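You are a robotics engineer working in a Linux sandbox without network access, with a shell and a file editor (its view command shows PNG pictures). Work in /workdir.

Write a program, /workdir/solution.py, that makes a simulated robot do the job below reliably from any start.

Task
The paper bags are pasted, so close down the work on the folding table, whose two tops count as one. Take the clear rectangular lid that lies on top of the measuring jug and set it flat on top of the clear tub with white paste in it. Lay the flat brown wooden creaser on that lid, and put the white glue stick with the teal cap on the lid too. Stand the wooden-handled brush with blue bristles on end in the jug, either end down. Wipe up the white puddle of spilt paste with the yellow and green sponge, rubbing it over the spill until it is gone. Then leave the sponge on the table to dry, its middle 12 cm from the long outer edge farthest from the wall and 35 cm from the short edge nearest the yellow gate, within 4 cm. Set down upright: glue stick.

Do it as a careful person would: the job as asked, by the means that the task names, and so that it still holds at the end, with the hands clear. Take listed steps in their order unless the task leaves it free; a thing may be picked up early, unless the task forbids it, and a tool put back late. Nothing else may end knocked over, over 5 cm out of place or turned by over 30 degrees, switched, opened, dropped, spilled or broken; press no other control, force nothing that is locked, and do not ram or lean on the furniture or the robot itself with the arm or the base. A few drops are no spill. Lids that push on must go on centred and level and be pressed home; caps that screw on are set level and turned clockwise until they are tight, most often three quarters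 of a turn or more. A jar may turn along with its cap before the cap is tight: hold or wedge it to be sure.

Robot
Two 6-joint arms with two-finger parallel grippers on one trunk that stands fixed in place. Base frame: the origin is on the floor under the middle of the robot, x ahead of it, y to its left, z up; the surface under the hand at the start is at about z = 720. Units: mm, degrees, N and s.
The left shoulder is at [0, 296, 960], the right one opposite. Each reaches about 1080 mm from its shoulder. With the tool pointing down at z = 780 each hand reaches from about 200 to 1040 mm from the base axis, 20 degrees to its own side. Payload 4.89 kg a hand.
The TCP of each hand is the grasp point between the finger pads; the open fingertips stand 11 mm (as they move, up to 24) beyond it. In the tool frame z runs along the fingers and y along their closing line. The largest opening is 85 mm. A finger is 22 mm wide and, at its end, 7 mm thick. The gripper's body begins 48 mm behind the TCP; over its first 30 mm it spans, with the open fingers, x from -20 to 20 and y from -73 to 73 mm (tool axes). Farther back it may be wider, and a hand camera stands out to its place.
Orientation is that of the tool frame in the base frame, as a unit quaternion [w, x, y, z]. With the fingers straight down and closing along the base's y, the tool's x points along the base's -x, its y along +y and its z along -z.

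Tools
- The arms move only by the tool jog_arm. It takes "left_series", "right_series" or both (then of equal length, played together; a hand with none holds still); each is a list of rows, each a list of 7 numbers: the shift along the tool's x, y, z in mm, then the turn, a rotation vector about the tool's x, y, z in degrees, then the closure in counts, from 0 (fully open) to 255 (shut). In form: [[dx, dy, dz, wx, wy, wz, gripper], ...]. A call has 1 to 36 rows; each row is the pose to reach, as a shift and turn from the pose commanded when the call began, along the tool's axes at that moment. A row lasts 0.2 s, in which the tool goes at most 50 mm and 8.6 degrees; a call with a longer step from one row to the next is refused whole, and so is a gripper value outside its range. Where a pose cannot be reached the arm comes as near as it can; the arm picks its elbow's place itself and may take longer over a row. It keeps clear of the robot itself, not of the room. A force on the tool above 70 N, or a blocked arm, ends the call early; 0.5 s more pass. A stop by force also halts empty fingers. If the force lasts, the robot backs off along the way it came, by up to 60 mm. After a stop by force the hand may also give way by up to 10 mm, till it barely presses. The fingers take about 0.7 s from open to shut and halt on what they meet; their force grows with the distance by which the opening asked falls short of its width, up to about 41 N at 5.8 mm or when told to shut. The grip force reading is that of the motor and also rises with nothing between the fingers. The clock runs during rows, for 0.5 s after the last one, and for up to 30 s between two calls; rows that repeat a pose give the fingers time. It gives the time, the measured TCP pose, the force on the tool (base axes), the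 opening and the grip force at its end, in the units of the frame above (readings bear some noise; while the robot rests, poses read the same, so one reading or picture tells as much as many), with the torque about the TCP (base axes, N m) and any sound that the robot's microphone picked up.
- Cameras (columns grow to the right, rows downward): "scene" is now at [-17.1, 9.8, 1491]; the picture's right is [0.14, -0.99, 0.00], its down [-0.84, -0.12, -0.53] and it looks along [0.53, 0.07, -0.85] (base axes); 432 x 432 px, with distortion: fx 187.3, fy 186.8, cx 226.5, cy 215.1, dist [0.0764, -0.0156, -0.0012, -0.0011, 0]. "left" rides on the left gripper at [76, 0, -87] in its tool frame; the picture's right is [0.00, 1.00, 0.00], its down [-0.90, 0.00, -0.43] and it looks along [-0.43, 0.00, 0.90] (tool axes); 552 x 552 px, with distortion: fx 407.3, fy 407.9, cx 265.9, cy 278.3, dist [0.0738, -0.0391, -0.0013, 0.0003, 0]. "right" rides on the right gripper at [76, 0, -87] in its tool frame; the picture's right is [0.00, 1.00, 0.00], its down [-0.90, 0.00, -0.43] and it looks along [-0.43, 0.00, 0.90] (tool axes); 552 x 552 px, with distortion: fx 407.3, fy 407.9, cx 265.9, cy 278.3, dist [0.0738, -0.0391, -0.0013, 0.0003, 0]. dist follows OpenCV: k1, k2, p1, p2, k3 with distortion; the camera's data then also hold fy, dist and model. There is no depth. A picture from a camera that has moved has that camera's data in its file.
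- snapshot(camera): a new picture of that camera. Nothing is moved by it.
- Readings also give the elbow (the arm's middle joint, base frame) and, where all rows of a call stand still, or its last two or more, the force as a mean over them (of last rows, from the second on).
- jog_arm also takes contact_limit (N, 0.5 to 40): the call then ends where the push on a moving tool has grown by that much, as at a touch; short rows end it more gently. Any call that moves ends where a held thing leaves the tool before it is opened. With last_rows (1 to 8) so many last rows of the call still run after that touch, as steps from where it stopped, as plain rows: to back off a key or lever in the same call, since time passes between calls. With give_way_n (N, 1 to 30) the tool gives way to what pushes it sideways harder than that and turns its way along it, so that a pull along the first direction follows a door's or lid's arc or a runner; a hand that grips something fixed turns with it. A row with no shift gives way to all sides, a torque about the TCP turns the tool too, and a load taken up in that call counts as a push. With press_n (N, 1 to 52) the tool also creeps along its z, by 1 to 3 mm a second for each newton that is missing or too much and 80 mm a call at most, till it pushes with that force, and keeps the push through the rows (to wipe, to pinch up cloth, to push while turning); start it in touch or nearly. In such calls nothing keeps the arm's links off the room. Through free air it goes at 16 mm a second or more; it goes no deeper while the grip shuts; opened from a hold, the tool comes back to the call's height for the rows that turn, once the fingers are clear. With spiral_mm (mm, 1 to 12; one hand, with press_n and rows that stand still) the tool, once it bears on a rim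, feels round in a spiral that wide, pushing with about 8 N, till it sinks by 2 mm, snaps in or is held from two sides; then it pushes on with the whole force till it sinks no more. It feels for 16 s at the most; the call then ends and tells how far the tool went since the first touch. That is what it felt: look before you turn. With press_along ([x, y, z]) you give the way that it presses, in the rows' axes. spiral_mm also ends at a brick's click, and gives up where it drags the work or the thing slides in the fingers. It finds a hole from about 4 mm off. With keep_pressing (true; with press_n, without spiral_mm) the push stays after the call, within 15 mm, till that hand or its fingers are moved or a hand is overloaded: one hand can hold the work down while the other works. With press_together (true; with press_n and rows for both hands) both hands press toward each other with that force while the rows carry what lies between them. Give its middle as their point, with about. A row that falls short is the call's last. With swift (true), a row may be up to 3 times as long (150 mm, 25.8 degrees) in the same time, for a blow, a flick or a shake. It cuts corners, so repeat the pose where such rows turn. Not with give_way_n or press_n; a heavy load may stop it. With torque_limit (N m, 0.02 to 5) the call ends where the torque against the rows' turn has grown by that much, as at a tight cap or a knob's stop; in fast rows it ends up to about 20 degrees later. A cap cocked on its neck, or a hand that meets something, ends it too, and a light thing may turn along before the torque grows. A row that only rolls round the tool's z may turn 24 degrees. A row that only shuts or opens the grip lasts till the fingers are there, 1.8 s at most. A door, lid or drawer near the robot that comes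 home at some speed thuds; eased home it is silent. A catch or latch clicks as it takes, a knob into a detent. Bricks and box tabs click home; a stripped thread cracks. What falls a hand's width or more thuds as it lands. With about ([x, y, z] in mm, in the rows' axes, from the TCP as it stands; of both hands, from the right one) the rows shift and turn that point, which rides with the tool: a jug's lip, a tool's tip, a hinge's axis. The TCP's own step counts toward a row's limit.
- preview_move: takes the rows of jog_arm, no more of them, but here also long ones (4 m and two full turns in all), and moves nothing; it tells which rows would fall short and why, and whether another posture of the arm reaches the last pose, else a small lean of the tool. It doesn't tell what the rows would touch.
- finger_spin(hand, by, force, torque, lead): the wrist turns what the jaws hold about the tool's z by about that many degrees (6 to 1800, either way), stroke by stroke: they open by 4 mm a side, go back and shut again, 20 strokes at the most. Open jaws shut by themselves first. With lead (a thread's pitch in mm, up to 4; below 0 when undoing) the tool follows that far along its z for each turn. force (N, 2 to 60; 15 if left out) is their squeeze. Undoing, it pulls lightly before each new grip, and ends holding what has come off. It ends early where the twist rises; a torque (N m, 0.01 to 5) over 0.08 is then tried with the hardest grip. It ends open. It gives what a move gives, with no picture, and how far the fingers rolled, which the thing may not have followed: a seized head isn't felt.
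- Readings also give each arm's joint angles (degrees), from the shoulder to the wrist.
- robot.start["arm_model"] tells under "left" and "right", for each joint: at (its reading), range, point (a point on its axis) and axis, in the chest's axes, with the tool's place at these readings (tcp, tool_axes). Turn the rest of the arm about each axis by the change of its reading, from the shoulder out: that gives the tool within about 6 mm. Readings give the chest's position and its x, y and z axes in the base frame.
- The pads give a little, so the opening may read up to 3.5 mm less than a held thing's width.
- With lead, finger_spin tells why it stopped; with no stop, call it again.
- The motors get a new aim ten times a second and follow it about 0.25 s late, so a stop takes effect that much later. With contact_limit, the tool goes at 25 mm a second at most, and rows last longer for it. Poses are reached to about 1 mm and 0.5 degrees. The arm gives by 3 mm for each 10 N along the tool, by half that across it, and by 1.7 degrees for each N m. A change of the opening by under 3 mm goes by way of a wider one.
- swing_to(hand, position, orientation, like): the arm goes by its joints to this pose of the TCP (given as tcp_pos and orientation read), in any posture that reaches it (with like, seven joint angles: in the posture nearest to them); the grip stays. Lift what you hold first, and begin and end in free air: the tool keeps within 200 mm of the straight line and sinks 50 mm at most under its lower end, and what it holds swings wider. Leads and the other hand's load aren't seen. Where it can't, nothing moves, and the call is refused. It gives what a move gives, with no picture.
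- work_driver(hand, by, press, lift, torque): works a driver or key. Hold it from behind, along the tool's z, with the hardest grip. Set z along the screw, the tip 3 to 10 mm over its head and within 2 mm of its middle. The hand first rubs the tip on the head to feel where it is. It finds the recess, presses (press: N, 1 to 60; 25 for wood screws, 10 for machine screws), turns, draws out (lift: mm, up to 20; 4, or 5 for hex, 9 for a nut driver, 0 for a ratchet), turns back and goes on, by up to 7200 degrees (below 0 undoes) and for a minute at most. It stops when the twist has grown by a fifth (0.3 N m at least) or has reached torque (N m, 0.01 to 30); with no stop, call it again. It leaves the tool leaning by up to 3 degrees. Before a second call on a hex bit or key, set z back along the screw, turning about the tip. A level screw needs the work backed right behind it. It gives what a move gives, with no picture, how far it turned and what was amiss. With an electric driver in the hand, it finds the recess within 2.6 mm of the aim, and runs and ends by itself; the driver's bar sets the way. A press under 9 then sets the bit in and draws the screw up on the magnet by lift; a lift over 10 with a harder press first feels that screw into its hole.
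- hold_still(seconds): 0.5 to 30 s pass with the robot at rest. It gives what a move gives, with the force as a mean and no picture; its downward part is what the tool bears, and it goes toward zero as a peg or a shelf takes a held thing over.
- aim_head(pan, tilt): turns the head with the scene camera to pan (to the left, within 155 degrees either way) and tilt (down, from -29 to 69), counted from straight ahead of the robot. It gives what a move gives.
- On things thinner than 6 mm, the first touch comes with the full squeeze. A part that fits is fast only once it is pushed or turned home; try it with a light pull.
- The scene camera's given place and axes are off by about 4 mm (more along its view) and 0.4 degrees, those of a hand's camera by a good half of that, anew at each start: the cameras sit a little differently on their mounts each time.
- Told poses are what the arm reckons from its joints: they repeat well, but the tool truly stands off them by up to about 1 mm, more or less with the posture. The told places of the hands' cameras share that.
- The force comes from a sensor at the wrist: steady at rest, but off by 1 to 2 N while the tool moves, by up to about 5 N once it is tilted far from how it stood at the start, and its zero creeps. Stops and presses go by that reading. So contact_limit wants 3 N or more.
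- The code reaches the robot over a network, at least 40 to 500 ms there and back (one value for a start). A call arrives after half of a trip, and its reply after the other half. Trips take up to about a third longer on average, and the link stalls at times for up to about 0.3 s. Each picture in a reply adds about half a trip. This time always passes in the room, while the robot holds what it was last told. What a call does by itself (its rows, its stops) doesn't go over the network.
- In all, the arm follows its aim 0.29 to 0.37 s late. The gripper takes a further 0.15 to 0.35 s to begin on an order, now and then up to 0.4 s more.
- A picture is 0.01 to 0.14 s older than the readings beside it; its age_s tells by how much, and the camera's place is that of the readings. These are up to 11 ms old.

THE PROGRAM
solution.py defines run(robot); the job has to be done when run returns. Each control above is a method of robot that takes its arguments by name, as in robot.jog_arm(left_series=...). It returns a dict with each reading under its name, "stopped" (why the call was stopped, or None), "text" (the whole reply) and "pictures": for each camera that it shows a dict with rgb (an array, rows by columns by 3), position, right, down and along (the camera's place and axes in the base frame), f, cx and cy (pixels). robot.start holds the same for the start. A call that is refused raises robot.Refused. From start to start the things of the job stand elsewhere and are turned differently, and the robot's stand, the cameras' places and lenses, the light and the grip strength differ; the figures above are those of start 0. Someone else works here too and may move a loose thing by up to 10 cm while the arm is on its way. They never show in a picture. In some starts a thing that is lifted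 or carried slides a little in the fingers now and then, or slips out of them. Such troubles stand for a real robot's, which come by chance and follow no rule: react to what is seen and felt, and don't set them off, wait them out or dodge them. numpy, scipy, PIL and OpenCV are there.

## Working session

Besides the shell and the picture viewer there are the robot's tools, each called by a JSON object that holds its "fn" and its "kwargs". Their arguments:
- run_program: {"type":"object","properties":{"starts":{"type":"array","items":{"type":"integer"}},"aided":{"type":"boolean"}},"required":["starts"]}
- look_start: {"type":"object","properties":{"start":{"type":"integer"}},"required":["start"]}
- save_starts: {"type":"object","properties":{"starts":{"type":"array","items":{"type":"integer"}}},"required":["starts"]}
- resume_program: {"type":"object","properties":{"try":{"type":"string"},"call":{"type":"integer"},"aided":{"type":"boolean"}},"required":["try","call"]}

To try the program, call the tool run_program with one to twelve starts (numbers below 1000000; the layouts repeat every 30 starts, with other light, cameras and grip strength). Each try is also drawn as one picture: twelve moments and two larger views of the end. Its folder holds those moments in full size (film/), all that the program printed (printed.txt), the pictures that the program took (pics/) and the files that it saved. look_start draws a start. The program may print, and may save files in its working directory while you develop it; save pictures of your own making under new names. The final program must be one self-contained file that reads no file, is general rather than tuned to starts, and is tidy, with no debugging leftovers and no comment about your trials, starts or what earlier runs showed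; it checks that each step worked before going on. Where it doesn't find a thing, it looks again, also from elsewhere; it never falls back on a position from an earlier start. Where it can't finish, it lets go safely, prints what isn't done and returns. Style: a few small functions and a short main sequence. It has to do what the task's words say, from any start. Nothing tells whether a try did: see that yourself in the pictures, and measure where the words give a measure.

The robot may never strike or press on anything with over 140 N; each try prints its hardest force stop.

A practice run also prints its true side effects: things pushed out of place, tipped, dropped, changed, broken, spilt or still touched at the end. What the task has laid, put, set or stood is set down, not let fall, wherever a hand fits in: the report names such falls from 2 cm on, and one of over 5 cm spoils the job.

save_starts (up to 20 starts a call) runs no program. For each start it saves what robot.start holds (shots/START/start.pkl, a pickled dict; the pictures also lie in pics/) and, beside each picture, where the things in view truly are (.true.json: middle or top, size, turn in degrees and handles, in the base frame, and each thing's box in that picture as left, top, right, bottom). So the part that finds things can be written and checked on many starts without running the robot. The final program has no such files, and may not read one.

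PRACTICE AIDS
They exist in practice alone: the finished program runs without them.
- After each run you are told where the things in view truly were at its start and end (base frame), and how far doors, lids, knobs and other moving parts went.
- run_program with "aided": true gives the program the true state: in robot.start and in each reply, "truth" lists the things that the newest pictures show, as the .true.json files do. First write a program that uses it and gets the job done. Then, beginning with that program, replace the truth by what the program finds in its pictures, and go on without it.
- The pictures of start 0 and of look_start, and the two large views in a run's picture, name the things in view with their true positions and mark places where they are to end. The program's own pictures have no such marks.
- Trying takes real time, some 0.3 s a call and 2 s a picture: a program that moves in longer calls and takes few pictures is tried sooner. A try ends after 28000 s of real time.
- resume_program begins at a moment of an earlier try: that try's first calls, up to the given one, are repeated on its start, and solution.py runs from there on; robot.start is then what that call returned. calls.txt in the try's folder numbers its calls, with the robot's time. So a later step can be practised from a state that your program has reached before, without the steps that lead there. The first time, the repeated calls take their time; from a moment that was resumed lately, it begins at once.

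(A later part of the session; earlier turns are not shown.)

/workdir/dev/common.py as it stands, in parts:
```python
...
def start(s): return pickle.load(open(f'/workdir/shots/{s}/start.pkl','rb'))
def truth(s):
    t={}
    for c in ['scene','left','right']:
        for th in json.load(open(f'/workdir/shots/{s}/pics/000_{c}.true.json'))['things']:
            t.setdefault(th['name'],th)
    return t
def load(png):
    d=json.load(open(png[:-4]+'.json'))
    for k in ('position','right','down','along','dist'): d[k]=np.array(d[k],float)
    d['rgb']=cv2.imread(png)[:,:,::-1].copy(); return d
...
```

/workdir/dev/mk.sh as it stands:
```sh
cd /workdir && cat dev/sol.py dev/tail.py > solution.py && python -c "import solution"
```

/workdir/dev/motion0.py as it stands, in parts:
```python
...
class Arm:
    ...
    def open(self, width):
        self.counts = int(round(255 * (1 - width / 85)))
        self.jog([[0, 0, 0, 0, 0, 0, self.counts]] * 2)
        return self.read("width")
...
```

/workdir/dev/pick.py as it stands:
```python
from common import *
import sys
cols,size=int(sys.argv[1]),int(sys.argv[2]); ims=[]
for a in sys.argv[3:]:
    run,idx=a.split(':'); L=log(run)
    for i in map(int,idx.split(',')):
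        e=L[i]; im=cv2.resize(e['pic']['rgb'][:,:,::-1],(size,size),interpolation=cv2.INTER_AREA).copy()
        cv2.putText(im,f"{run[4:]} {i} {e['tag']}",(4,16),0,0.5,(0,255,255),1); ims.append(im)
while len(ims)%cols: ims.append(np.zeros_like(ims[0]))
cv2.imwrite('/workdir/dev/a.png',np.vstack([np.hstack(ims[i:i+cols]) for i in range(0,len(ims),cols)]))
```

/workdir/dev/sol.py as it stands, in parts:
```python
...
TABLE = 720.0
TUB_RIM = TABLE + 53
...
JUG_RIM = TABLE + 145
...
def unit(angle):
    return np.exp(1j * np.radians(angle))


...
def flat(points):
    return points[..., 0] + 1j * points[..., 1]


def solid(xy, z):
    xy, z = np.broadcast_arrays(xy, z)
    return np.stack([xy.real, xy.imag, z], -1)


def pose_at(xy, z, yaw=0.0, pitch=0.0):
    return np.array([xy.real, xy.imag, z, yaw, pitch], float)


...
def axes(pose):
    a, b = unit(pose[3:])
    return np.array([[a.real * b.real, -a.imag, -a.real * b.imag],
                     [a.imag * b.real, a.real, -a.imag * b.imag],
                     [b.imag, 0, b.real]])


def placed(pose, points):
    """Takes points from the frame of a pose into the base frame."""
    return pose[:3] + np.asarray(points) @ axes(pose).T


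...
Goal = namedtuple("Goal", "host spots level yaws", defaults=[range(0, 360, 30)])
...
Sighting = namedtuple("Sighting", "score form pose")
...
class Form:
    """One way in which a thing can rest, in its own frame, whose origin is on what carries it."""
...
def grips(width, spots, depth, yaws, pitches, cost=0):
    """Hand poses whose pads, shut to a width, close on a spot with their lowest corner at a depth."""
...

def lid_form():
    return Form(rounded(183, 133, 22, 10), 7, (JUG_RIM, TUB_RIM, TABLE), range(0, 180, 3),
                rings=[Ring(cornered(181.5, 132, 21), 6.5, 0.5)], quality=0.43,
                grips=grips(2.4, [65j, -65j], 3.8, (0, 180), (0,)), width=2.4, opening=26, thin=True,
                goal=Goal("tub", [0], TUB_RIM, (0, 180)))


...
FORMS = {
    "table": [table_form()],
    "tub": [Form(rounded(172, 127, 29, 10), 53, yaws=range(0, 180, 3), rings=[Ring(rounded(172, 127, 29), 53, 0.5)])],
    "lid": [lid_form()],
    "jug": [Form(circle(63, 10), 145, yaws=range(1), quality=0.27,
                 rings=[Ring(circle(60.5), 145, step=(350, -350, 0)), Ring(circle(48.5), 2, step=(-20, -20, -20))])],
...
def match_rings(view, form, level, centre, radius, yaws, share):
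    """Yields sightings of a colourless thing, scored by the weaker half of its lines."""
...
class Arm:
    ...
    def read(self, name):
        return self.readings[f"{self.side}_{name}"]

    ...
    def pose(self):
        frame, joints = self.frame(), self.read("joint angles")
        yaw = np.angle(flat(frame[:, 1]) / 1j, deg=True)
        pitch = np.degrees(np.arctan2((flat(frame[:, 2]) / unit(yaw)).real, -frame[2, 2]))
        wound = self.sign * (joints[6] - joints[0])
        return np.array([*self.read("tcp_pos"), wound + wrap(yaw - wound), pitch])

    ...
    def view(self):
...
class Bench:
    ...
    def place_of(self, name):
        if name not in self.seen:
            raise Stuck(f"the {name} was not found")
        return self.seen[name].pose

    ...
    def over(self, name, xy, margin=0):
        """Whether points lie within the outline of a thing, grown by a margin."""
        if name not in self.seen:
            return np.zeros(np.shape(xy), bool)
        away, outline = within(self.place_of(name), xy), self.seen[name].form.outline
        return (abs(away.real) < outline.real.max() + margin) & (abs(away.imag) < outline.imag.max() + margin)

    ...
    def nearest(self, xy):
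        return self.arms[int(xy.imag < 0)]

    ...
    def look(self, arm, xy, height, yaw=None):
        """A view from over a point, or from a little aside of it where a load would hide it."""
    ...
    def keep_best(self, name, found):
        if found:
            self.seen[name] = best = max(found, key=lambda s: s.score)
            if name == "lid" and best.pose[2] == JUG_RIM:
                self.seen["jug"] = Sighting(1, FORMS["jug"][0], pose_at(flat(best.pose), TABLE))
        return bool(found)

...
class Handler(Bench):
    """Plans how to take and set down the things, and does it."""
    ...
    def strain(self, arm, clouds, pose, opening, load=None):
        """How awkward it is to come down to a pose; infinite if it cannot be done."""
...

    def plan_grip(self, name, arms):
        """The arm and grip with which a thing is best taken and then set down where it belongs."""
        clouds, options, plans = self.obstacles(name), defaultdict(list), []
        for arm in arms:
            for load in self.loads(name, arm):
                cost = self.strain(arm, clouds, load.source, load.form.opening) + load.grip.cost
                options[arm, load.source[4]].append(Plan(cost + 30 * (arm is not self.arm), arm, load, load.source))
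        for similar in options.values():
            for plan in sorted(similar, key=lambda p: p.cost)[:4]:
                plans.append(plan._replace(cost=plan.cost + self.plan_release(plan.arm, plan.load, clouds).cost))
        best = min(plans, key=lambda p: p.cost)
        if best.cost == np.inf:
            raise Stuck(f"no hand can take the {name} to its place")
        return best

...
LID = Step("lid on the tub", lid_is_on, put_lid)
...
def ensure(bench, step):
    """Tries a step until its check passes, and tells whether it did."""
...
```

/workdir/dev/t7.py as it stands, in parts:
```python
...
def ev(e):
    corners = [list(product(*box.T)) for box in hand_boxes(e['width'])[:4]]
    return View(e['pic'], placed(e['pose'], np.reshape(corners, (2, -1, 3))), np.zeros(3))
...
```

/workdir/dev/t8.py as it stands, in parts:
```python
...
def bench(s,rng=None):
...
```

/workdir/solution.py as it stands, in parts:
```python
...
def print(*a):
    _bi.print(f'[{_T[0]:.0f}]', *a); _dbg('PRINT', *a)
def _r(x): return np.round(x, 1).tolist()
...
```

View /workdir/dev/a.png

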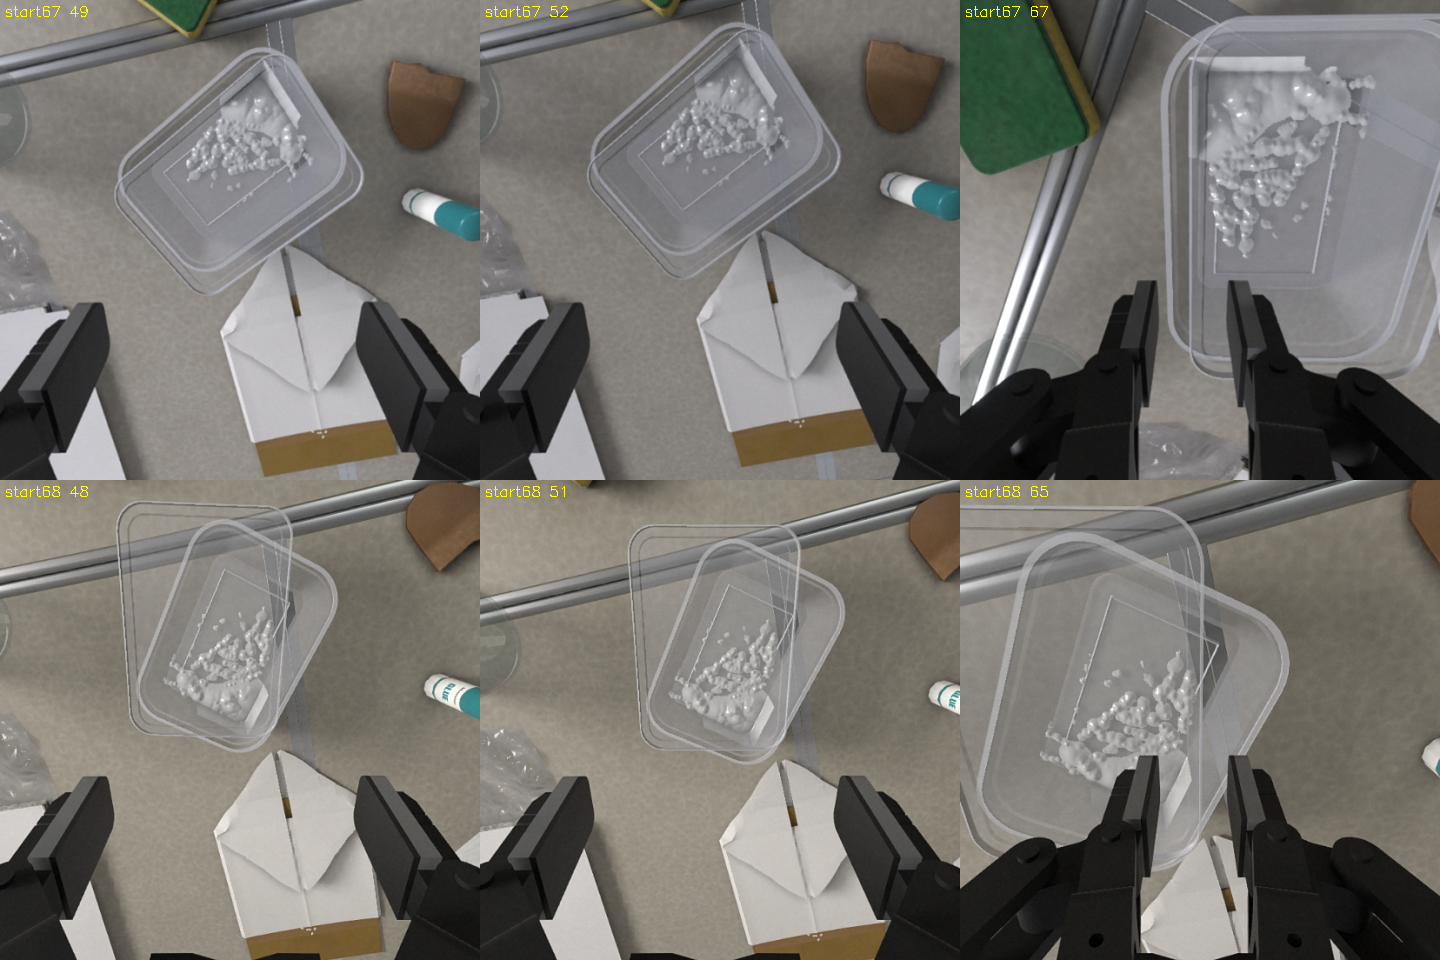

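```bash
cd /workdir; python - <<'E'
p='dev/sol.py'; s=open(p).read()
def rep(old,new):
    global s
    assert s.count(old)==1, old
    s=s.replace(old,new)
rep('''def lid_form():
    return Form(''','''def lid_form():
    by_rim = (grips(2.4, [65j, -65j], 3.8, (0, 180), (0,))
              + grips(2.4, [45 + 65j, 45 - 65j, -45 + 65j, -45 - 65j], 3.8, (0, 180), (0,), cost=200)
              + grips(2.4, [90, -90], 3.8, (90, 270), (0,), cost=300))
    return Form(''')
rep('''                grips=grips(2.4, [65j, -65j], 3.8, (0, 180), (0,)), width=2.4, opening=26, thin=True,
                goal=Goal("tub", [0], TUB_RIM, (0, 180)))''','''                grips=by_rim, width=2.4, opening=26, thin=True, goal=Goal("tub", [0], TUB_RIM, (0, 180)))''')
rep('''if name == "lid" and best.pose[2] == JUG_RIM:''','''if name == "lid" and best.pose[2] == JUG_RIM and not self.over("jug", flat(best.pose)):''')
rep('''    def plan_grip(self, name, arms):''','''    def overhang(self, name, xy):
        """How far a point of the lid juts out beyond the rim that bears it, so that a finger would tip it."""
        host = {TUB_RIM: "tub", JUG_RIM: "jug"}.get(self.place_of(name)[2])
        if name != "lid" or not host:
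            return 0
        rim = flat(placed(self.place_of(host), solid(self.seen[host].form.outline, 0)))
        toward = (xy - rim[self.over(name, rim), None]) / unit(np.arange(0, 360, 10))
        return toward.real.min(0, initial=100).max(initial=0)

    def plan_grip(self, name, arms):''')
rep('''                cost = self.strain(arm, clouds, load.source, load.form.opening) + load.grip.cost
''','''                cost = self.strain(arm, clouds, load.source, load.form.opening) + load.grip.cost
                cost += 30 * self.overhang(name, flat(load.source))
''')
open(p,'w').write(s)
E
cd dev; cp t8.out t8.old; python t8.py > t8.out; diff <(cut -d'|' -f1 t8.old | sed 's/ c[0-9]*//') <(cut -d'|' -f1 t8.out| sed 's/ c[0-9]*//'); head -3 t8.out | cut -c1-60
cat > mkdrop.py <<'E'
from t8 import *
import sys
plan={}
for s,f in eval(sys.argv[1]).items():
    b=bench(s%30)
    plan[tuple(round(v,1) for v in start(s%30)['left_tcp_pos'][:2])]=(f,{n:np.round(x.pose,1).tolist() for n,x in b.seen.items()},np.round(b.paper[::6]).tolist())
src=''.join(open(f'/workdir/dev/{n}.py').read() for n in ('sol','tail','fault'))+f'_PLAN = {plan!r}\n'+'''
TRIES = %s
def run(robot):
    t = np.array(robot.start['left_tcp_pos'][:2])
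    f, poses, paper = _PLAN[min(_PLAN, key=lambda k: np.linalg.norm(t - k))]
    b = Handler(robot); b.paper = np.array(paper)
    b.seen = {n: Sighting(1, FORMS[n][0], np.array(p)) for n, p in poses.items()}
    for a in b.arms: a.camera_shift += 1e-6
    _FAULT['lid'] = f
    lg = b.let_go
    def let_go():
        had = any(a.load for a in b.arms); lg()
        if had:
            xy = flat(b.place_of('lid')); arm = b.nearest(xy)
            b.look(arm, xy, TABLE + 330)
            tr = [x for x in robot.snapshot(camera=arm.side).get('truth', []) if 'lid' in str(x.get('name', x))[:40]]
            print('f', f, 'lost at', _r(b.place_of('lid')), 'truth', str(tr)[:260])
    b.let_go = let_go
    try: print('done', ensure(b, LID))
    except Exception: print(_tb.format_exc()[-900:])
    finally: _pk.dump(_LOG, open('log.pkl', 'wb'))
''' % sys.argv[2]
open('/workdir/solution.py','w').write(src)
E
python - <<'E'
from common import *
print(truth(0)['tub lid'])
import numpy as np
print([int(np.hypot(*(np.array(truth(s)['tub lid']['centre'])-truth(s)['paste tub']['centre'])[:2])) for s in range(30)])
E
python mkdrop.py "{1:0.1,2:0.2,3:0.3,4:0.4,6:0.5,7:0.55,9:0.6,11:0.65,12:0.7,13:0.75,14:0.8,16:0.85}" 3
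```

```text
1c1
< 0 lid r y-113>7 p0 w2 g10/7>11 s99>99     
---
> 0 lid r y-113>7 p0 w2 g10/7>11 s99>99    
3,4c3,4
< 2 lid r y8>88 p0 w2 g9/7>11 s99>50        
< 3 lid r y-59>-2 p0 w2 g10/7>11 s99>39     
---
> 2 lid r y8>88 p0 w2 g9/7>11 s99>50       
> 3 lid r y-59>-2 p0 w2 g10/7>11 s99>39    
6,7c6,7
< 5 lid r y-63>-12 p0 w2 g9/7>11 s99>99     
< 6 lid r y-30>-79 p0 w2 g9/7>11 s99>99     
---
> 5 lid r y-63>-12 p0 w2 g9/7>11 s99>99    
> 6 lid r y-30>-79 p0 w2 g9/7>11 s99>99    
11c11
< 10 lid r y105>57 p0 w2 g10/7>11 s99>99     
---
> 10 lid r y105>57 p0 w2 g10/7>11 s99>99    
17,19c17,19
< 16 lid r y-4>22 p0 w2 g10/7>11 s99>61      
< 17 lid r y15>77 p0 w2 g9/7>11 s99>51       
< 18 lid r y20>101 p0 w2 g9/7>11 s99>99      
---
> 16 lid r y-4>22 p0 w2 g10/7>11 s99>61     
> 17 lid r y15>77 p0 w2 g9/7>11 s99>51      
> 18 lid r y20>101 p0 w2 g9/7>11 s99>99     
21,24c21,24
< 20 lid r y-62>61 p0 w2 g9/7>11 s99>99     
< 21 lid r y76>83 p0 w2 g9/7>11 s99>99       
< 22 lid r y-92>11 p0 w2 g10/7>11 s99>99     
< 23 lid r y-57>-16 p0 w2 g9/6>11 s99>99     
---
> 20 lid r y118>61 p0 w2 g9/7>11 s95>99     
> 21 lid r y76>83 p0 w2 g9/7>11 s99>99      
> 22 lid r y-92>11 p0 w2 g10/7>11 s99>99    
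> 23 lid r y-57>-16 p0 w2 g9/6>11 s99>99    
29c29
< 28 lid r y-18>21 p0 w2 g9/8>11 s99>99      
---
> 28 lid r y-18>21 p0 w2 g9/8>11 s99>99     
0 lid r c1054 y-113>7 p0 w2 g10/7>11 s99>99    | cre l c1340
1 lid r c1151 y85>83 p0 w2 g8/6>11 s99>77      | cre l c1427
2 lid r c1047 y8>88 p0 w2 g9/7>11 s99>50       | SLIDE creas
{'name': 'tub lid', 'centre': [593.0, -364.0, 868.0], 'size': [183.0, 133.0, 7.0], 'yaw': 67.0, 'tilt': 0, 'foot_top_z': [865.0, 872.0], 'box': [308, 166, 360, 202]}
[435, 489, 319, 383, 348, 301, 251, 240, 263, 296, 373, 399, 289, 325, 372, 297, 385, 432, 389, 362, 372, 353, 426, 287, 303, 441, 351, 301, 401, 328]
```

{"fn": "run_program", "kwargs": {"starts": [1,2,3,4,6,7,9,11,12,13,14,16], "aided": true}}

```text
start 1: the program ran to its end; ended at 83 s after 38 calls; force stops 0; side effects: sponge was laid on the spill, not wiped over it; picture: runs/026_start1/film.png
truly, at the start (base frame, mm): tub lid middle [549.0, -307.0, 868.0], turned -95.0 degrees; paste tub middle [740.0, 144.0, 747.0], turned 83.0 degrees; wooden creaser middle [677.0, 383.0, 724.0], turned 93.0 degrees; glue stick middle [876.0, 407.0, 768.0], turned -14.0 degrees; paste brush middle [528.0, -64.0, 726.0], turned -142.0 degrees; measuring jug middle [548.0, -322.0, 792.0], turned -95.0 degrees; sponge middle [507.0, 139.0, 736.0]; folding table top [811.0, 200.0, 720.0], turned -90.0 degrees
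truly, at the end (base frame, mm): tub lid middle [741.0, 149.0, 777.0], turned -97.0 degrees; paste tub middle [740.0, 144.0, 747.0], turned 83.0 degrees; wooden creaser middle [677.0, 383.0, 724.0], turned 93.0 degrees; paste brush middle [528.0, -64.0, 726.0], turned -142.0 degrees; measuring jug middle [548.0, -322.0, 792.0], turned -95.0 degrees; sponge middle [507.0, 139.0, 736.0]; folding table top [811.0, 200.0, 720.0], turned -90.0 degrees; half-made paper bag middle [981.0, 173.0, 724.0]; card bag former middle [1030.0, 174.0, 721.0], turned -89.0 degrees
[23] Trying again: the lid slipped out of the fingers
[29] f 0.1 lost at [565.9, -260.8, 888.4, -243.2, 0.2] truth [{'name': 'tub lid', 'centre': [555.0, -280.0, 868.0], 'size': [183.0, 133.0, 7.0], 'yaw': -77.0, 'tilt': 0, 'foot_top_z': [865.0, 872.0]}]
[83] done True

start 2: the program ran to its end; ended at 87 s after 40 calls; force stops 0; side effects: sponge was laid on the spill, not wiped over it; picture: runs/026_start2/film.png
truly, at the start (base frame, mm): tub lid middle [660.0, -298.0, 868.0], turned 8.0 degrees; paste tub middle [750.0, 9.0, 747.0], turned 88.0 degrees; wooden creaser middle [714.0, 167.0, 724.0], turned 129.0 degrees; glue stick middle [839.0, 253.0, 768.0], turned -165.0 degrees; paste brush middle [458.0, -41.0, 726.0], turned -94.0 degrees; measuring jug middle [674.0, -296.0, 792.0], turned 8.0 degrees; sponge middle [587.0, 64.0, 736.0]; folding table top [861.0, 150.0, 720.0], turned -90.0 degrees
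truly, at the end (base frame, mm): tub lid middle [746.0, 5.0, 777.0], turned -93.0 degrees; paste tub middle [750.0, 9.0, 747.0], turned 88.0 degrees; wooden creaser middle [714.0, 167.0, 724.0], turned 129.0 degrees; paste brush middle [458.0, -41.0, 726.0], turned -94.0 degrees; measuring jug middle [676.0, -300.0, 792.0], turned 11.0 degrees; sponge middle [587.0, 64.0, 736.0]; folding table top [861.0, 150.0, 720.0], turned -90.0 degrees; half-made paper bag middle [1031.0, 123.0, 724.0]; card bag former middle [1080.0, 124.0, 721.0], turned -89.0 degrees
[21] Trying again: the lid slipped out of the fingers
[26] f 0.2 lost at [708.6, -183.0, 879.7, 41.3, -0.4] truth [{'name': 'tub lid', 'centre': [619.0, -178.0, 723.0], 'size': [183.0, 133.0, 7.0], 'yaw': 31.0, 'tilt': 0, 'foot_top_z': [720.0, 727.0]}]
[86] done True

start 3: the program ran to its end; ended at 75 s after 36 calls; force stops 0; side effects: sponge was laid on the spill, not wiped over it; picture: runs/026_start3/film.png
truly, at the start (base frame, mm): tub lid middle [672.0, -358.0, 868.0], turned -59.0 degrees; paste tub middle [880.0, -36.0, 747.0], turned -2.0 degrees; wooden creaser middle [563.0, 361.0, 724.0], turned 56.0 degrees; glue stick middle [717.0, 148.0, 768.0], turned -35.0 degrees; paste brush middle [516.0, -77.0, 726.0], turned 14.0 degrees; measuring jug middle [680.0, -371.0, 792.0], turned -59.0 degrees; sponge middle [623.0, 84.0, 736.0]; folding table top [861.0, 150.0, 720.0], turned -90.0 degrees
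truly, at the end (base frame, mm): tub lid middle [876.0, -34.0, 777.0], turned 177.0 degrees; paste tub middle [880.0, -36.0, 747.0], turned -2.0 degrees; wooden creaser middle [563.0, 361.0, 724.0], turned 56.0 degrees; glue stick middle [717.0, 148.0, 768.0], turned -35.0 degrees; paste brush middle [516.0, -77.0, 726.0], turned 14.0 degrees; sponge middle [623.0, 84.0, 736.0]; folding table top [861.0, 150.0, 720.0], turned -90.0 degrees; half-made paper bag middle [1031.0, 123.0, 724.0]; card bag former middle [1080.0, 124.0, 721.0], turned -89.0 degrees; clear plastic wrapper middle [1037.0, -291.0, 720.0]; top paper sheet middle [1107.0, -254.0, 733.0], its own corners [[920.0, -121.0, 733.0], [909.0, -371.0, 733.0], [1294.0, -388.0, 733.0], [1305.0, -138.0, 733.0]], 100% lying open; paper sheet middle [1100.0, -280.0, 733.0], its own corners [[911.0, -149.0, 733.0], [903.0, -399.0, 733.0], [1289.0, -412.0, 733.0], [1297.0, -162.0, 733.0]], 100% lying open; paper stack middle [1100.0, -275.0, 726.0], turned -92.0 degrees
[25] Trying again: the lid slipped out of the fingers
[31] f 0.3 lost at [752.7, -170.7, 872.0, 55.7, -0.1] truth [{'name': 'tub lid', 'centre': [767.0, -218.0, 724.0], 'size': [183.0, 133.0, 7.0], 'yaw': -51.0, 'tilt': 1, 'foot_top_z': [720.0, 729.0]}]
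[75] done True

start 4: the program ran to its end; ended at 132 s after 52 calls; force stops 0; side effects: sponge was laid on the spill, not wiped over it; picture: runs/026_start4/film.png
truly, at the start (base frame, mm): tub lid middle [666.0, -245.0, 868.0], turned -101.0 degrees; paste tub middle [738.0, 96.0, 747.0], turned -106.0 degrees; wooden creaser middle [619.0, 519.0, 724.0], turned -177.0 degrees; glue stick middle [775.0, 404.0, 768.0], turned 103.0 degrees; paste brush middle [442.0, -189.0, 726.0], turned 82.0 degrees; measuring jug middle [663.0, -259.0, 792.0], turned -101.0 degrees; sponge middle [582.0, 120.0, 736.0]; folding table top [811.0, 200.0, 720.0], turned -90.0 degrees
truly, at the end (base frame, mm): tub lid middle [740.0, 101.0, 777.0], turned 73.0 degrees; paste tub middle [740.0, 100.0, 747.0], turned -107.0 degrees; wooden creaser middle [619.0, 519.0, 724.0], turned -177.0 degrees; paste brush middle [442.0, -189.0, 726.0], turned 82.0 degrees; measuring jug middle [659.0, -261.0, 792.0], turned -96.0 degrees; sponge middle [582.0, 120.0, 736.0]; folding table top [811.0, 200.0, 720.0], turned -90.0 degrees; half-made paper bag middle [981.0, 173.0, 724.0]; card bag former middle [1030.0, 174.0, 721.0], turned -89.0 degrees
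[25] Trying again: the lid slipped out of the fingers
[32] f 0.4 lost at [704.3, -65.4, 887.2, 76.0, 0.4] truth [{'name': 'tub lid', 'centre': [698.0, -84.0, 724.0], 'size': [183.0, 133.0, 7.0], 'yaw': -124.0, 'tilt': 0, 'foot_top_z': [720.0, 727.0]}]
[132] done True

start 6: the program ran to its end; ended at 119 s after 58 calls; force stops 0; side effects: tub lid was dropped, not set down; sponge was laid on the spill, not wiped over it; tub lid was let fall 13 cm into its place; picture: runs/026_start6/film.png
truly, at the start (base frame, mm): tub lid middle [673.0, -374.0, 868.0], turned 150.0 degrees; paste tub middle [706.0, -125.0, 747.0], turned 101.0 degrees; wooden creaser middle [620.0, 100.0, 724.0], turned -88.0 degrees; glue stick middle [771.0, 328.0, 768.0], turned -31.0 degrees; paste brush middle [521.0, -106.0, 726.0], turned 47.0 degrees; measuring jug middle [660.0, -367.0, 792.0], turned 150.0 degrees; sponge middle [490.0, 99.0, 736.0]; folding table top [861.0, 150.0, 720.0], turned -90.0 degrees
truly, at the end (base frame, mm): tub lid middle [760.0, -255.0, 756.0], turned 102.0 degrees; paste tub middle [708.0, -125.0, 747.0], turned 102.0 degrees; wooden creaser middle [620.0, 100.0, 724.0], turned -88.0 degrees; glue stick middle [771.0, 328.0, 768.0], turned -31.0 degrees; paste brush middle [521.0, -106.0, 726.0], turned 47.0 degrees; measuring jug middle [660.0, -367.0, 792.0], turned 150.0 degrees; sponge middle [490.0, 99.0, 736.0]; folding table top [861.0, 150.0, 720.0], turned -90.0 degrees; clear plastic wrapper middle [1037.0, -292.0, 720.0]; top paper sheet middle [1107.0, -255.0, 733.0], its own corners [[920.0, -121.0, 733.0], [908.0, -371.0, 733.0], [1294.0, -388.0, 733.0], [1305.0, -139.0, 733.0]], 100% lying open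; half-made paper bag middle [1031.0, 123.0, 724.0]; paper sheet middle [1100.0, -281.0, 733.0], its own corners [[911.0, -149.0, 733.0], [903.0, -399.0, 733.0], [1288.0, -412.0, 733.0], [1297.0, -163.0, 733.0]], 100% lying open
[22] Trying again: the lid slipped out of the fingers
[28] f 0.5 lost at [691.4, -200.6, 888.3, -244.2, 0.1] truth [{'name': 'tub lid', 'centre': [760.0, -255.0, 756.0], 'size': [183.0, 133.0, 7.0], 'yaw': 102.0, 'tilt': 22, 'foot_top_z': [719.0, 794.0]}]
[56] Trying again: the lid was not found
[102] Trying again: the lid was not found
[119] Not done: lid on the tub (it did not work in several tries)
[119] done False

start 7: the program ran to its end; ended at 74 s after 35 calls; force stops 0; side effects: sponge was laid on the spill, not wiped over it; picture: runs/026_start7/film.png
truly, at the start (base frame, mm): tub lid middle [663.0, -87.0, 868.0], turned -79.0 degrees; paste tub middle [757.0, 134.0, 747.0], turned -64.0 degrees; wooden creaser middle [736.0, 316.0, 724.0], turned -59.0 degrees; glue stick middle [832.0, 308.0, 768.0], turned -177.0 degrees; paste brush middle [500.0, -67.0, 726.0], turned -73.0 degrees; measuring jug middle [666.0, -101.0, 792.0], turned -79.0 degrees; sponge middle [592.0, 136.0, 736.0]; folding table top [811.0, 200.0, 720.0], turned -90.0 degrees
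truly, at the end (base frame, mm): tub lid middle [758.0, 137.0, 777.0], turned 116.0 degrees; paste tub middle [757.0, 134.0, 747.0], turned -64.0 degrees; wooden creaser middle [736.0, 316.0, 724.0], turned -59.0 degrees; glue stick middle [832.0, 308.0, 768.0], turned -177.0 degrees; paste brush middle [500.0, -67.0, 726.0], turned -73.0 degrees; measuring jug middle [666.0, -102.0, 792.0], turned -79.0 degrees; sponge middle [592.0, 136.0, 736.0]; folding table top [811.0, 200.0, 720.0], turned -90.0 degrees; half-made paper bag middle [981.0, 173.0, 724.0]; card bag former middle [1030.0, 174.0, 721.0], turned -89.0 degrees
[24] Trying again: the lid slipped out of the fingers
[34] f 0.55 lost at [736.1, 81.6, 880.2, -247.8, -0.0] truth [{'name': 'tub lid', 'centre': [745.0, 98.0, 777.0], 'size': [183.0, 133.0, 7.0], 'yaw': -82.0, 'tilt': 0, 'foot_top_z': [773.0, 780.0]}]
[73] done True

start 9: the program ran to its end; ended at 127 s after 57 calls; force stops 0; side effects: tub lid was dropped, not set down; sponge was laid on the spill, not wiped over it; tub lid was let fall 12 cm into its place; picture: runs/026_start9/film.png
truly, at the start (base frame, mm): tub lid middle [610.0, -305.0, 868.0], turned 102.0 degrees; paste tub middle [623.0, -9.0, 747.0], turned 46.0 degrees; wooden creaser middle [610.0, 227.0, 724.0], turned -124.0 degrees; glue stick middle [805.0, 292.0, 768.0], turned 79.0 degrees; paste brush middle [443.0, -344.0, 726.0], turned 78.0 degrees; measuring jug middle [607.0, -291.0, 792.0], turned 102.0 degrees; sponge middle [451.0, -150.0, 736.0]; folding table top [761.0, 100.0, 720.0], turned -90.0 degrees
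truly, at the end (base frame, mm): tub lid middle [663.0, -137.0, 760.0], turned 13.0 degrees; paste tub middle [622.0, -6.0, 747.0], turned 45.0 degrees; wooden creaser middle [610.0, 227.0, 724.0], turned -124.0 degrees; paste brush middle [443.0, -344.0, 726.0], turned 78.0 degrees; measuring jug middle [608.0, -291.0, 792.0], turned 102.0 degrees; sponge middle [451.0, -150.0, 736.0]; folding table top [761.0, 100.0, 720.0], turned -90.0 degrees; half-made paper bag middle [931.0, 73.0, 724.0]; card bag former middle [980.0, 74.0, 721.0], turned -89.0 degrees
[27] Trying again: the lid slipped out of the fingers
[33] f 0.6 lost at [617.2, -59.1, 872.0, 55.7, 0.1] truth [{'name': 'tub lid', 'centre': [663.0, -137.0, 760.0], 'size': [183.0, 133.0, 7.0], 'yaw': 13.0, 'tilt': 146, 'foot_top_z': [720.0, 801.0]}]
[64] Trying again: the lid was not found
[110] Trying again: the lid was not found
[126] Not done: lid on the tub (it did not work in several tries)
[126] done False

start 11: the program ran to its end; ended at 129 s after 59 calls; force stops 0; side effects: sponge was laid on the spill, not wiped over it; tub lid was let fall 3 cm into its place; picture: runs/026_start11/film.png
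truly, at the start (base frame, mm): tub lid middle [581.0, -322.0, 868.0], turned -122.0 degrees; paste tub middle [721.0, 52.0, 747.0], turned -89.0 degrees; wooden creaser middle [580.0, 259.0, 724.0], turned -131.0 degrees; glue stick middle [684.0, 211.0, 768.0], turned -155.0 degrees; paste brush middle [542.0, -37.0, 726.0], turned 43.0 degrees; measuring jug middle [573.0, -335.0, 792.0], turned -122.0 degrees; sponge middle [367.0, -23.0, 736.0]; folding table top [761.0, 100.0, 720.0], turned -90.0 degrees
truly, at the end (base frame, mm): tub lid middle [662.0, -87.0, 756.0], turned -92.0 degrees; paste tub middle [721.0, 52.0, 747.0], turned -89.0 degrees; wooden creaser middle [580.0, 259.0, 724.0], turned -131.0 degrees; glue stick middle [684.0, 211.0, 768.0], turned -155.0 degrees; paste brush middle [542.0, -37.0, 726.0], turned 43.0 degrees; measuring jug middle [573.0, -334.0, 792.0], turned -122.0 degrees; sponge middle [367.0, -23.0, 736.0]; folding table top [761.0, 100.0, 720.0], turned -90.0 degrees; half-made paper bag middle [931.0, 73.0, 724.0]; card bag former middle [980.0, 74.0, 721.0], turned -89.0 degrees
[24] Trying again: the lid slipped out of the fingers
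[30] f 0.65 lost at [698.4, -14.7, 808.5, 85.4, 0.0] truth [{'name': 'tub lid', 'centre': [662.0, -87.0, 756.0], 'size': [183.0, 133.0, 7.0], 'yaw': -92.0, 'tilt': 22, 'foot_top_z': [719.0, 794.0]}]
[68] Trying again: the lid was not found
[114] Trying again: the lid was not found
[129] Not done: lid on the tub (it did not work in several tries)
[129] done False

start 12: the program ran to its end; ended at 139 s after 63 calls; force stops 0; side effects: tub lid was dropped, not set down; sponge was laid on the spill, not wiped over it; tub lid was let fall 5 cm into its place; picture: runs/026_start12/film.png
truly, at the start (base frame, mm): tub lid middle [641.0, -220.0, 868.0], turned -92.0 degrees; paste tub middle [753.0, 47.0, 747.0], turned 122.0 degrees; wooden creaser middle [658.0, 258.0, 724.0], turned -18.0 degrees; glue stick middle [812.0, 231.0, 768.0], turned -68.0 degrees; paste brush middle [503.0, -307.0, 726.0], turned 76.0 degrees; measuring jug middle [640.0, -235.0, 792.0], turned -92.0 degrees; sponge middle [435.0, 115.0, 736.0]; folding table top [811.0, 200.0, 720.0], turned -90.0 degrees
truly, at the end (base frame, mm): tub lid middle [655.0, -38.0, 756.0], turned 162.0 degrees; paste tub middle [753.0, 47.0, 747.0], turned 122.0 degrees; wooden creaser middle [658.0, 258.0, 724.0], turned -18.0 degrees; glue stick middle [812.0, 231.0, 768.0], turned -68.0 degrees; paste brush middle [503.0, -307.0, 726.0], turned 76.0 degrees; measuring jug middle [641.0, -235.0, 792.0], turned -92.0 degrees; sponge middle [435.0, 115.0, 736.0]; folding table top [811.0, 200.0, 720.0], turned -90.0 degrees; half-made paper bag middle [981.0, 173.0, 724.0]; card bag former middle [1030.0, 174.0, 721.0], turned -89.0 degrees; clear plastic wrapper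 middle [987.0, -242.0, 720.0]; top paper sheet middle [1057.0, -205.0, 733.0], its own corners [[870.0, -71.0, 733.0], [858.0, -321.0, 733.0], [1244.0, -338.0, 733.0], [1255.0, -89.0, 733.0]], 100% lying open
[29] Trying again: the lid slipped out of the fingers
[40] f 0.7 lost at [742.0, 34.0, 807.6, -40.9, 0.0] truth [{'name': 'tub lid', 'centre': [655.0, -38.0, 756.0], 'size': [183.0, 133.0, 7.0], 'yaw': 162.0, 'tilt': 18, 'foot_top_z': [718.0, 794.0]}]
[87] Trying again: the lid was not found
[136] Trying again: the lid was not found
[139] Not done: lid on the tub (it did not work in several tries)
[139] done False

start 13: the program ran to its end; ended at 137 s after 59 calls; force stops 0; side effects: tub lid was dropped, not set down; sponge was laid on the spill, not wiped over it; tub lid was let fall 11 cm into its place; picture: runs/026_start13/film.png
truly, at the start (base frame, mm): tub lid middle [617.0, -299.0, 868.0], turned -90.0 degrees; paste tub middle [720.0, 10.0, 747.0], turned -90.0 degrees; wooden creaser middle [644.0, 385.0, 724.0], turned 171.0 degrees; glue stick middle [941.0, 427.0, 768.0], turned -24.0 degrees; paste brush middle [466.0, -149.0, 726.0], turned 54.0 degrees; measuring jug middle [617.0, -314.0, 792.0], turned -90.0 degrees; sponge middle [584.0, 17.0, 736.0]; folding table top [811.0, 150.0, 720.0], turned -90.0 degrees
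truly, at the end (base frame, mm): tub lid middle [691.0, -117.0, 759.0], turned -89.0 degrees; paste tub middle [720.0, 10.0, 747.0], turned -90.0 degrees; paste brush middle [466.0, -149.0, 726.0], turned 54.0 degrees; measuring jug middle [617.0, -314.0, 792.0], turned -90.0 degrees; sponge middle [584.0, 17.0, 736.0]; folding table top [811.0, 150.0, 720.0], turned -90.0 degrees; half-made paper bag middle [981.0, 123.0, 724.0]; card bag former middle [1030.0, 124.0, 721.0], turned -89.0 degrees
[25] Trying again: the lid slipped out of the fingers
[32] f 0.75 lost at [701.6, -44.3, 807.7, 90.0, 0.0] truth [{'name': 'tub lid', 'centre': [691.0, -117.0, 759.0], 'size': [183.0, 133.0, 7.0], 'yaw': -89.0, 'tilt': 24, 'foot_top_z': [718.0, 800.0]}]
[72] Trying again: the lid was not found
[122] Trying again: the lid was not found
[137] Not done: lid on the tub (it did not work in several tries)
[137] done False

start 14: the program ran to its end; ended at 85 s after 38 calls; force stops 0; side effects: sponge was laid on the spill, not wiped over it; picture: runs/026_start14/film.png
truly, at the start (base frame, mm): tub lid middle [676.0, -425.0, 868.0], turned 91.0 degrees; paste tub middle [735.0, -57.0, 747.0], turned -132.0 degrees; wooden creaser middle [622.0, 304.0, 724.0], turned 124.0 degrees; glue stick middle [866.0, 318.0, 768.0], turned 72.0 degrees; paste brush middle [514.0, -236.0, 726.0], turned 48.0 degrees; measuring jug middle [676.0, -411.0, 792.0], turned 91.0 degrees; sponge middle [489.0, -30.0, 736.0]; folding table top [861.0, 100.0, 720.0], turned -90.0 degrees
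truly, at the end (base frame, mm): tub lid middle [737.0, -59.0, 777.0], turned 48.0 degrees; paste tub middle [735.0, -57.0, 747.0], turned -132.0 degrees; wooden creaser middle [622.0, 304.0, 724.0], turned 124.0 degrees; glue stick middle [866.0, 318.0, 768.0], turned 72.0 degrees; paste brush middle [514.0, -236.0, 726.0], turned 48.0 degrees; sponge middle [489.0, -30.0, 736.0]; folding table top [861.0, 100.0, 720.0], turned -90.0 degrees; half-made paper bag middle [1031.0, 73.0, 724.0]; card bag former middle [1080.0, 74.0, 721.0], turned -89.0 degrees
[30] Trying again: the lid slipped out of the fingers
[36] f 0.8 lost at [730.1, -78.3, 808.1, 50.8, -0.3] truth [{'name': 'tub lid', 'centre': [724.0, -131.0, 777.0], 'size': [183.0, 133.0, 7.0], 'yaw': 57.0, 'tilt': 0, 'foot_top_z': [773.0, 780.0]}]
[84] done True

start 16: the program ran to its end; ended at 91 s after 36 calls; force stops 0; side effects: sponge was laid on the spill, not wiped over it; picture: runs/026_start16/film.png
truly, at the start (base frame, mm): tub lid middle [692.0, -332.0, 868.0], turned 176.0 degrees; paste tub middle [793.0, 40.0, 747.0], turned -158.0 degrees; wooden creaser middle [625.0, 391.0, 724.0], turned -77.0 degrees; glue stick middle [863.0, 259.0, 768.0], turned -88.0 degrees; paste brush middle [472.0, -8.0, 726.0], turned 92.0 degrees; measuring jug middle [677.0, -331.0, 792.0], turned 176.0 degrees; sponge middle [578.0, 19.0, 736.0]; folding table top [861.0, 150.0, 720.0], turned -90.0 degrees
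truly, at the end (base frame, mm): tub lid middle [793.0, 40.0, 777.0], turned -158.0 degrees; paste tub middle [793.0, 40.0, 747.0], turned -158.0 degrees; wooden creaser middle [625.0, 391.0, 724.0], turned -77.0 degrees; glue stick middle [863.0, 259.0, 768.0], turned -88.0 degrees; paste brush middle [472.0, -8.0, 726.0], turned 92.0 degrees; measuring jug middle [677.0, -331.0, 792.0], turned 176.0 degrees; sponge middle [578.0, 19.0, 736.0]; folding table top [861.0, 150.0, 720.0], turned -90.0 degrees; half-made paper bag middle [1031.0, 123.0, 724.0]; card bag former middle [1080.0, 124.0, 721.0], turned -89.0 degrees
[28] Trying again: the lid slipped out of the fingers
[41] f 0.85 lost at [793.0, 40.3, 807.4, -158.2, -0.5] truth [{'name': 'tub lid', 'centre': [779.0, -14.0, 777.0], 'size': [183.0, 133.0, 7.0], 'yaw': -162.0, 'tilt': 0, 'foot_top_z': [773.0, 780.0]}]
[91] done True
```

```bash
cd /workdir; cp dev/sol.py dev/sol_v8.py; cd dev; grep -E "PIC" ../runs/026_start11/debug.txt | head -8; python pick.py 4 390 026_start6:3,6 026_start9:3,6 026_start11:3,6 026_start12:3,6 026_start13:3,6 026_start2:3 026_start4:3
```

```text
[5]   PIC 0 #3 find/close_up/look
[5]   PIC 1 #4 find/close_up/look
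[11]   PIC 2 #6 put/pick/approach
[30]   PIC 3 #15 ensure/let_go/look
[38]   PIC 4 #18 find/close_up/look
[41]   PIC 5 #20 find/close_up/look
[44]   PIC 6 #22 put_lid/find/look
[52]   PIC 7 #25 find/survey/look
```

View /workdir/dev/a.png

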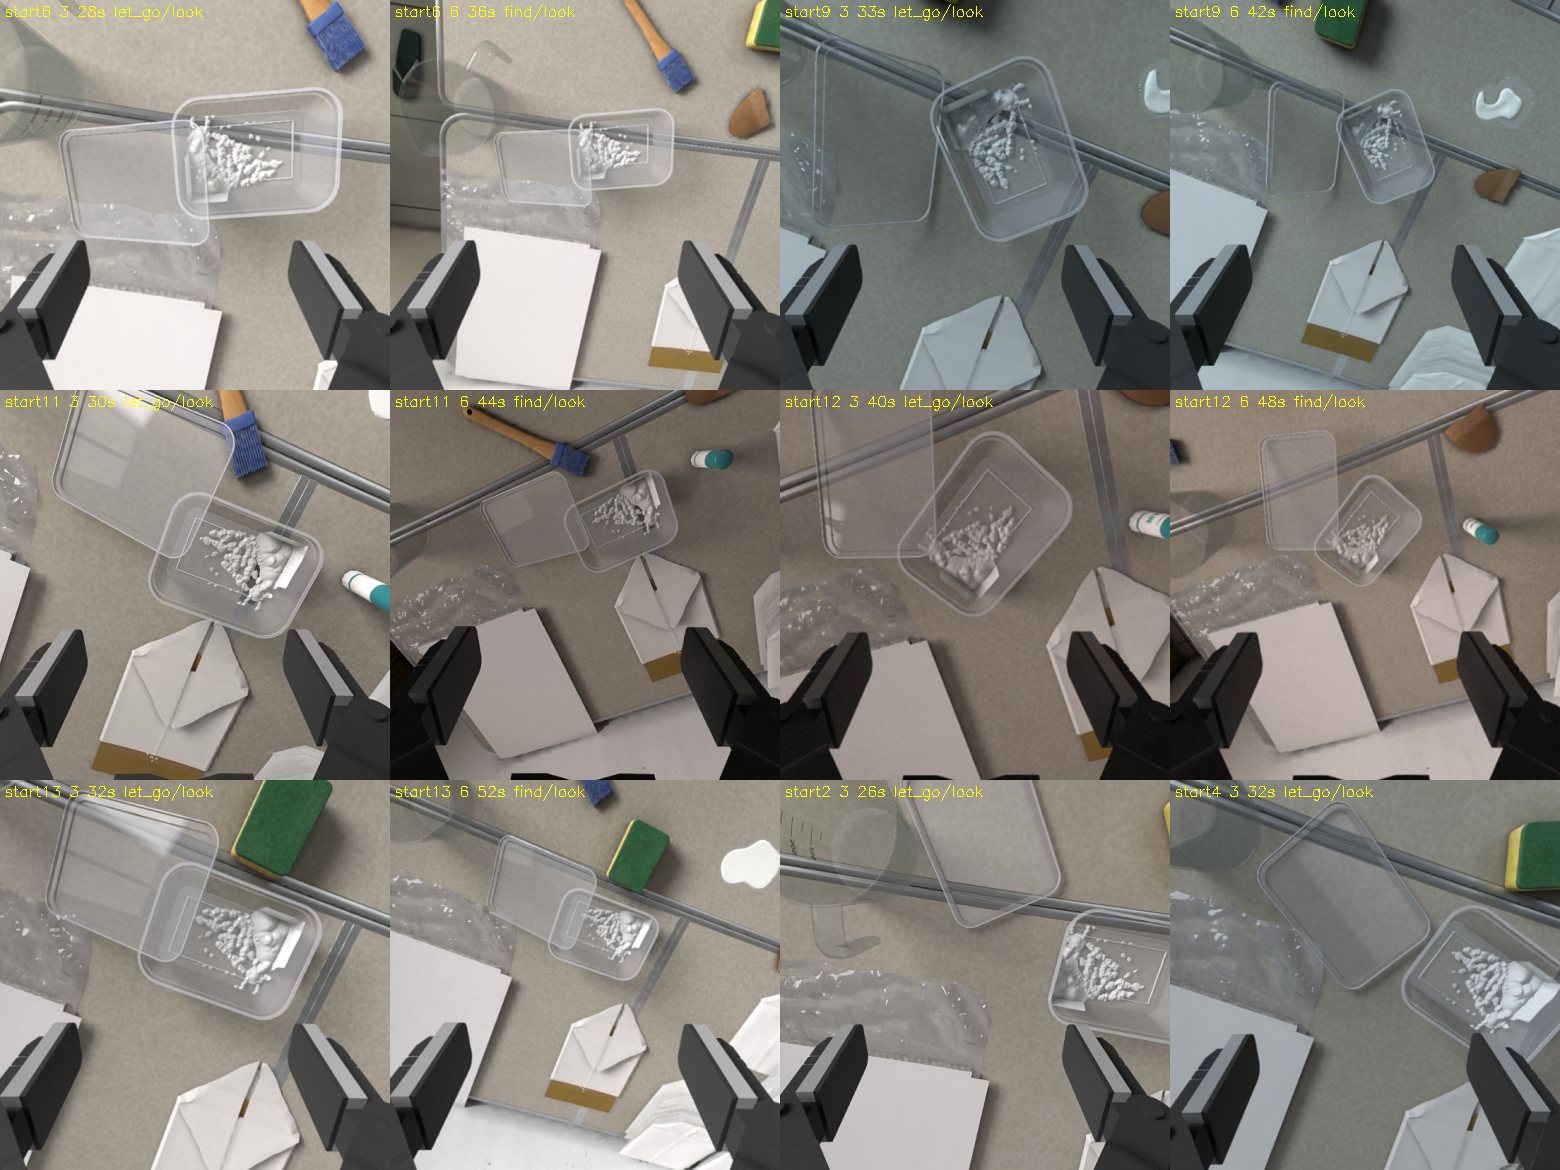

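```bash
cd /workdir/dev; cat > t35.py <<'E'
from t8 import *
import copy,time
def from_frame(view,pose):
    v=copy.copy(view); v.eye=(view.eye-pose[:3])@axes(pose); v.axes=view.axes@axes(pose); return v
def search(view,tub,pitches=(18,23),step=20):
    form=FORMS['lid'][0]; rim=flat(placed(tub,solid(FORMS['tub'][0].outline,0))); found=[]
    for yaw,pitch in product(range(0,360,step),pitches):
        slope=pose_at(rim[(rim/unit(yaw)).real.argmin()],TUB_RIM,yaw,pitch)
        c=(flat(tub)-flat(slope))/unit(yaw)
        for s in match_rings(from_frame(view,slope),form,0,-50+1j*c.imag,100,np.array(form.yaws,float),0.85):
            found.append((round(float(s.score),2),yaw,pitch,np.round(placed(slope,s.pose[:3])).tolist(),round(s.pose[3])))
    return sorted(found,reverse=True)
if __name__=='__main__':
  for s,idx in [(6,(3,6)),(11,(3,6)),(12,(3,6)),(13,(3,6)),(9,(3,6)),(4,(3,)),(14,(3,)),(7,(3,))]:
    L=log(f'026_start{s}'); tub=bench(s).seen['tub'].pose
    for i in idx:
        t0=time.time(); f=search(ev(L[i]),tub); print(s,i,f[:3],round(time.time()-t0))
E
python t35.py
```

```text
6 3 [(1.39, 100, 23, [758.0, -256.0, 751.0], 2), (0.72, 100, 18, [756.0, -251.0, 758.0], 2), (0.67, 120, 23, [758.0, -253.0, 755.0], 164)] 6
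6 6 [(1.28, 100, 23, [758.0, -256.0, 751.0], 2), (1.04, 100, 18, [756.0, -254.0, 757.0], 1), (1.04, 100, 18, [756.0, -254.0, 757.0], 1)] 5
11 3 [(0.46, 340, 18, [680.0, 56.0, 787.0], 15), (0.43, 60, 18, [668.0, -9.0, 778.0], 26), (0.42, 40, 18, [667.0, -9.0, 777.0], 46)] 5
11 6 [(1.55, 80, 23, [664.0, -86.0, 750.0], 7), (1.3, 100, 23, [663.0, -81.0, 760.0], 169), (0.99, 80, 18, [663.0, -86.0, 755.0], 7)] 4
12 3 [(0.32, 100, 23, [716.0, -20.0, 788.0], 135), (0.29, 100, 18, [716.0, -20.0, 784.0], 134), (0.26, 280, 23, [720.0, 98.0, 789.0], 151)] 7
12 6 [(1.4, 40, 18, [656.0, -39.0, 754.0], 122), (1.32, 20, 18, [655.0, -37.0, 758.0], 143), (1.25, 40, 23, [657.0, -37.0, 749.0], 124)] 4
13 3 [(1.51, 80, 23, [690.0, -118.0, 756.0], 10), (1.1, 100, 23, [689.0, -119.0, 760.0], 171), (0.61, 100, 23, [695.0, -118.0, 760.0], 166)] 4
13 6 [(1.46, 80, 23, [689.0, -119.0, 755.0], 9), (1.23, 100, 23, [688.0, -119.0, 760.0], 171), (0.96, 80, 18, [688.0, -120.0, 759.0], 9)] 6
9 3 [(0.34, 80, 18, [669.0, -139.0, 765.0], 115), (0.31, 100, 18, [677.0, -143.0, 756.0], 94), (0.3, 60, 23, [652.0, -140.0, 770.0], 144)] 6
9 6 [(0.63, 100, 18, [667.0, -144.0, 757.0], 92), (0.62, 100, 18, [667.0, -144.0, 757.0], 93), (0.61, 100, 23, [668.0, -139.0, 753.0], 93)] 6
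4 3 [(0.75, 60, 18, [698.0, -77.0, 748.0], 1), (0.72, 80, 18, [699.0, -88.0, 741.0], 155), (0.71, 60, 23, [700.0, -89.0, 736.0], 173)] 6
14 3 [(0.7, 100, 18, [723.0, -131.0, 780.0], 137), (0.5, 100, 23, [723.0, -129.0, 783.0], 137), (0.5, 60, 18, [725.0, -133.0, 780.0], 176)] 4
7 3 [(0.97, 20, 18, [741.0, 100.0, 787.0], 78), (0.79, 60, 23, [740.0, 90.0, 791.0], 42), (0.75, 20, 18, [742.0, 92.0, 786.0], 77)] 4
```

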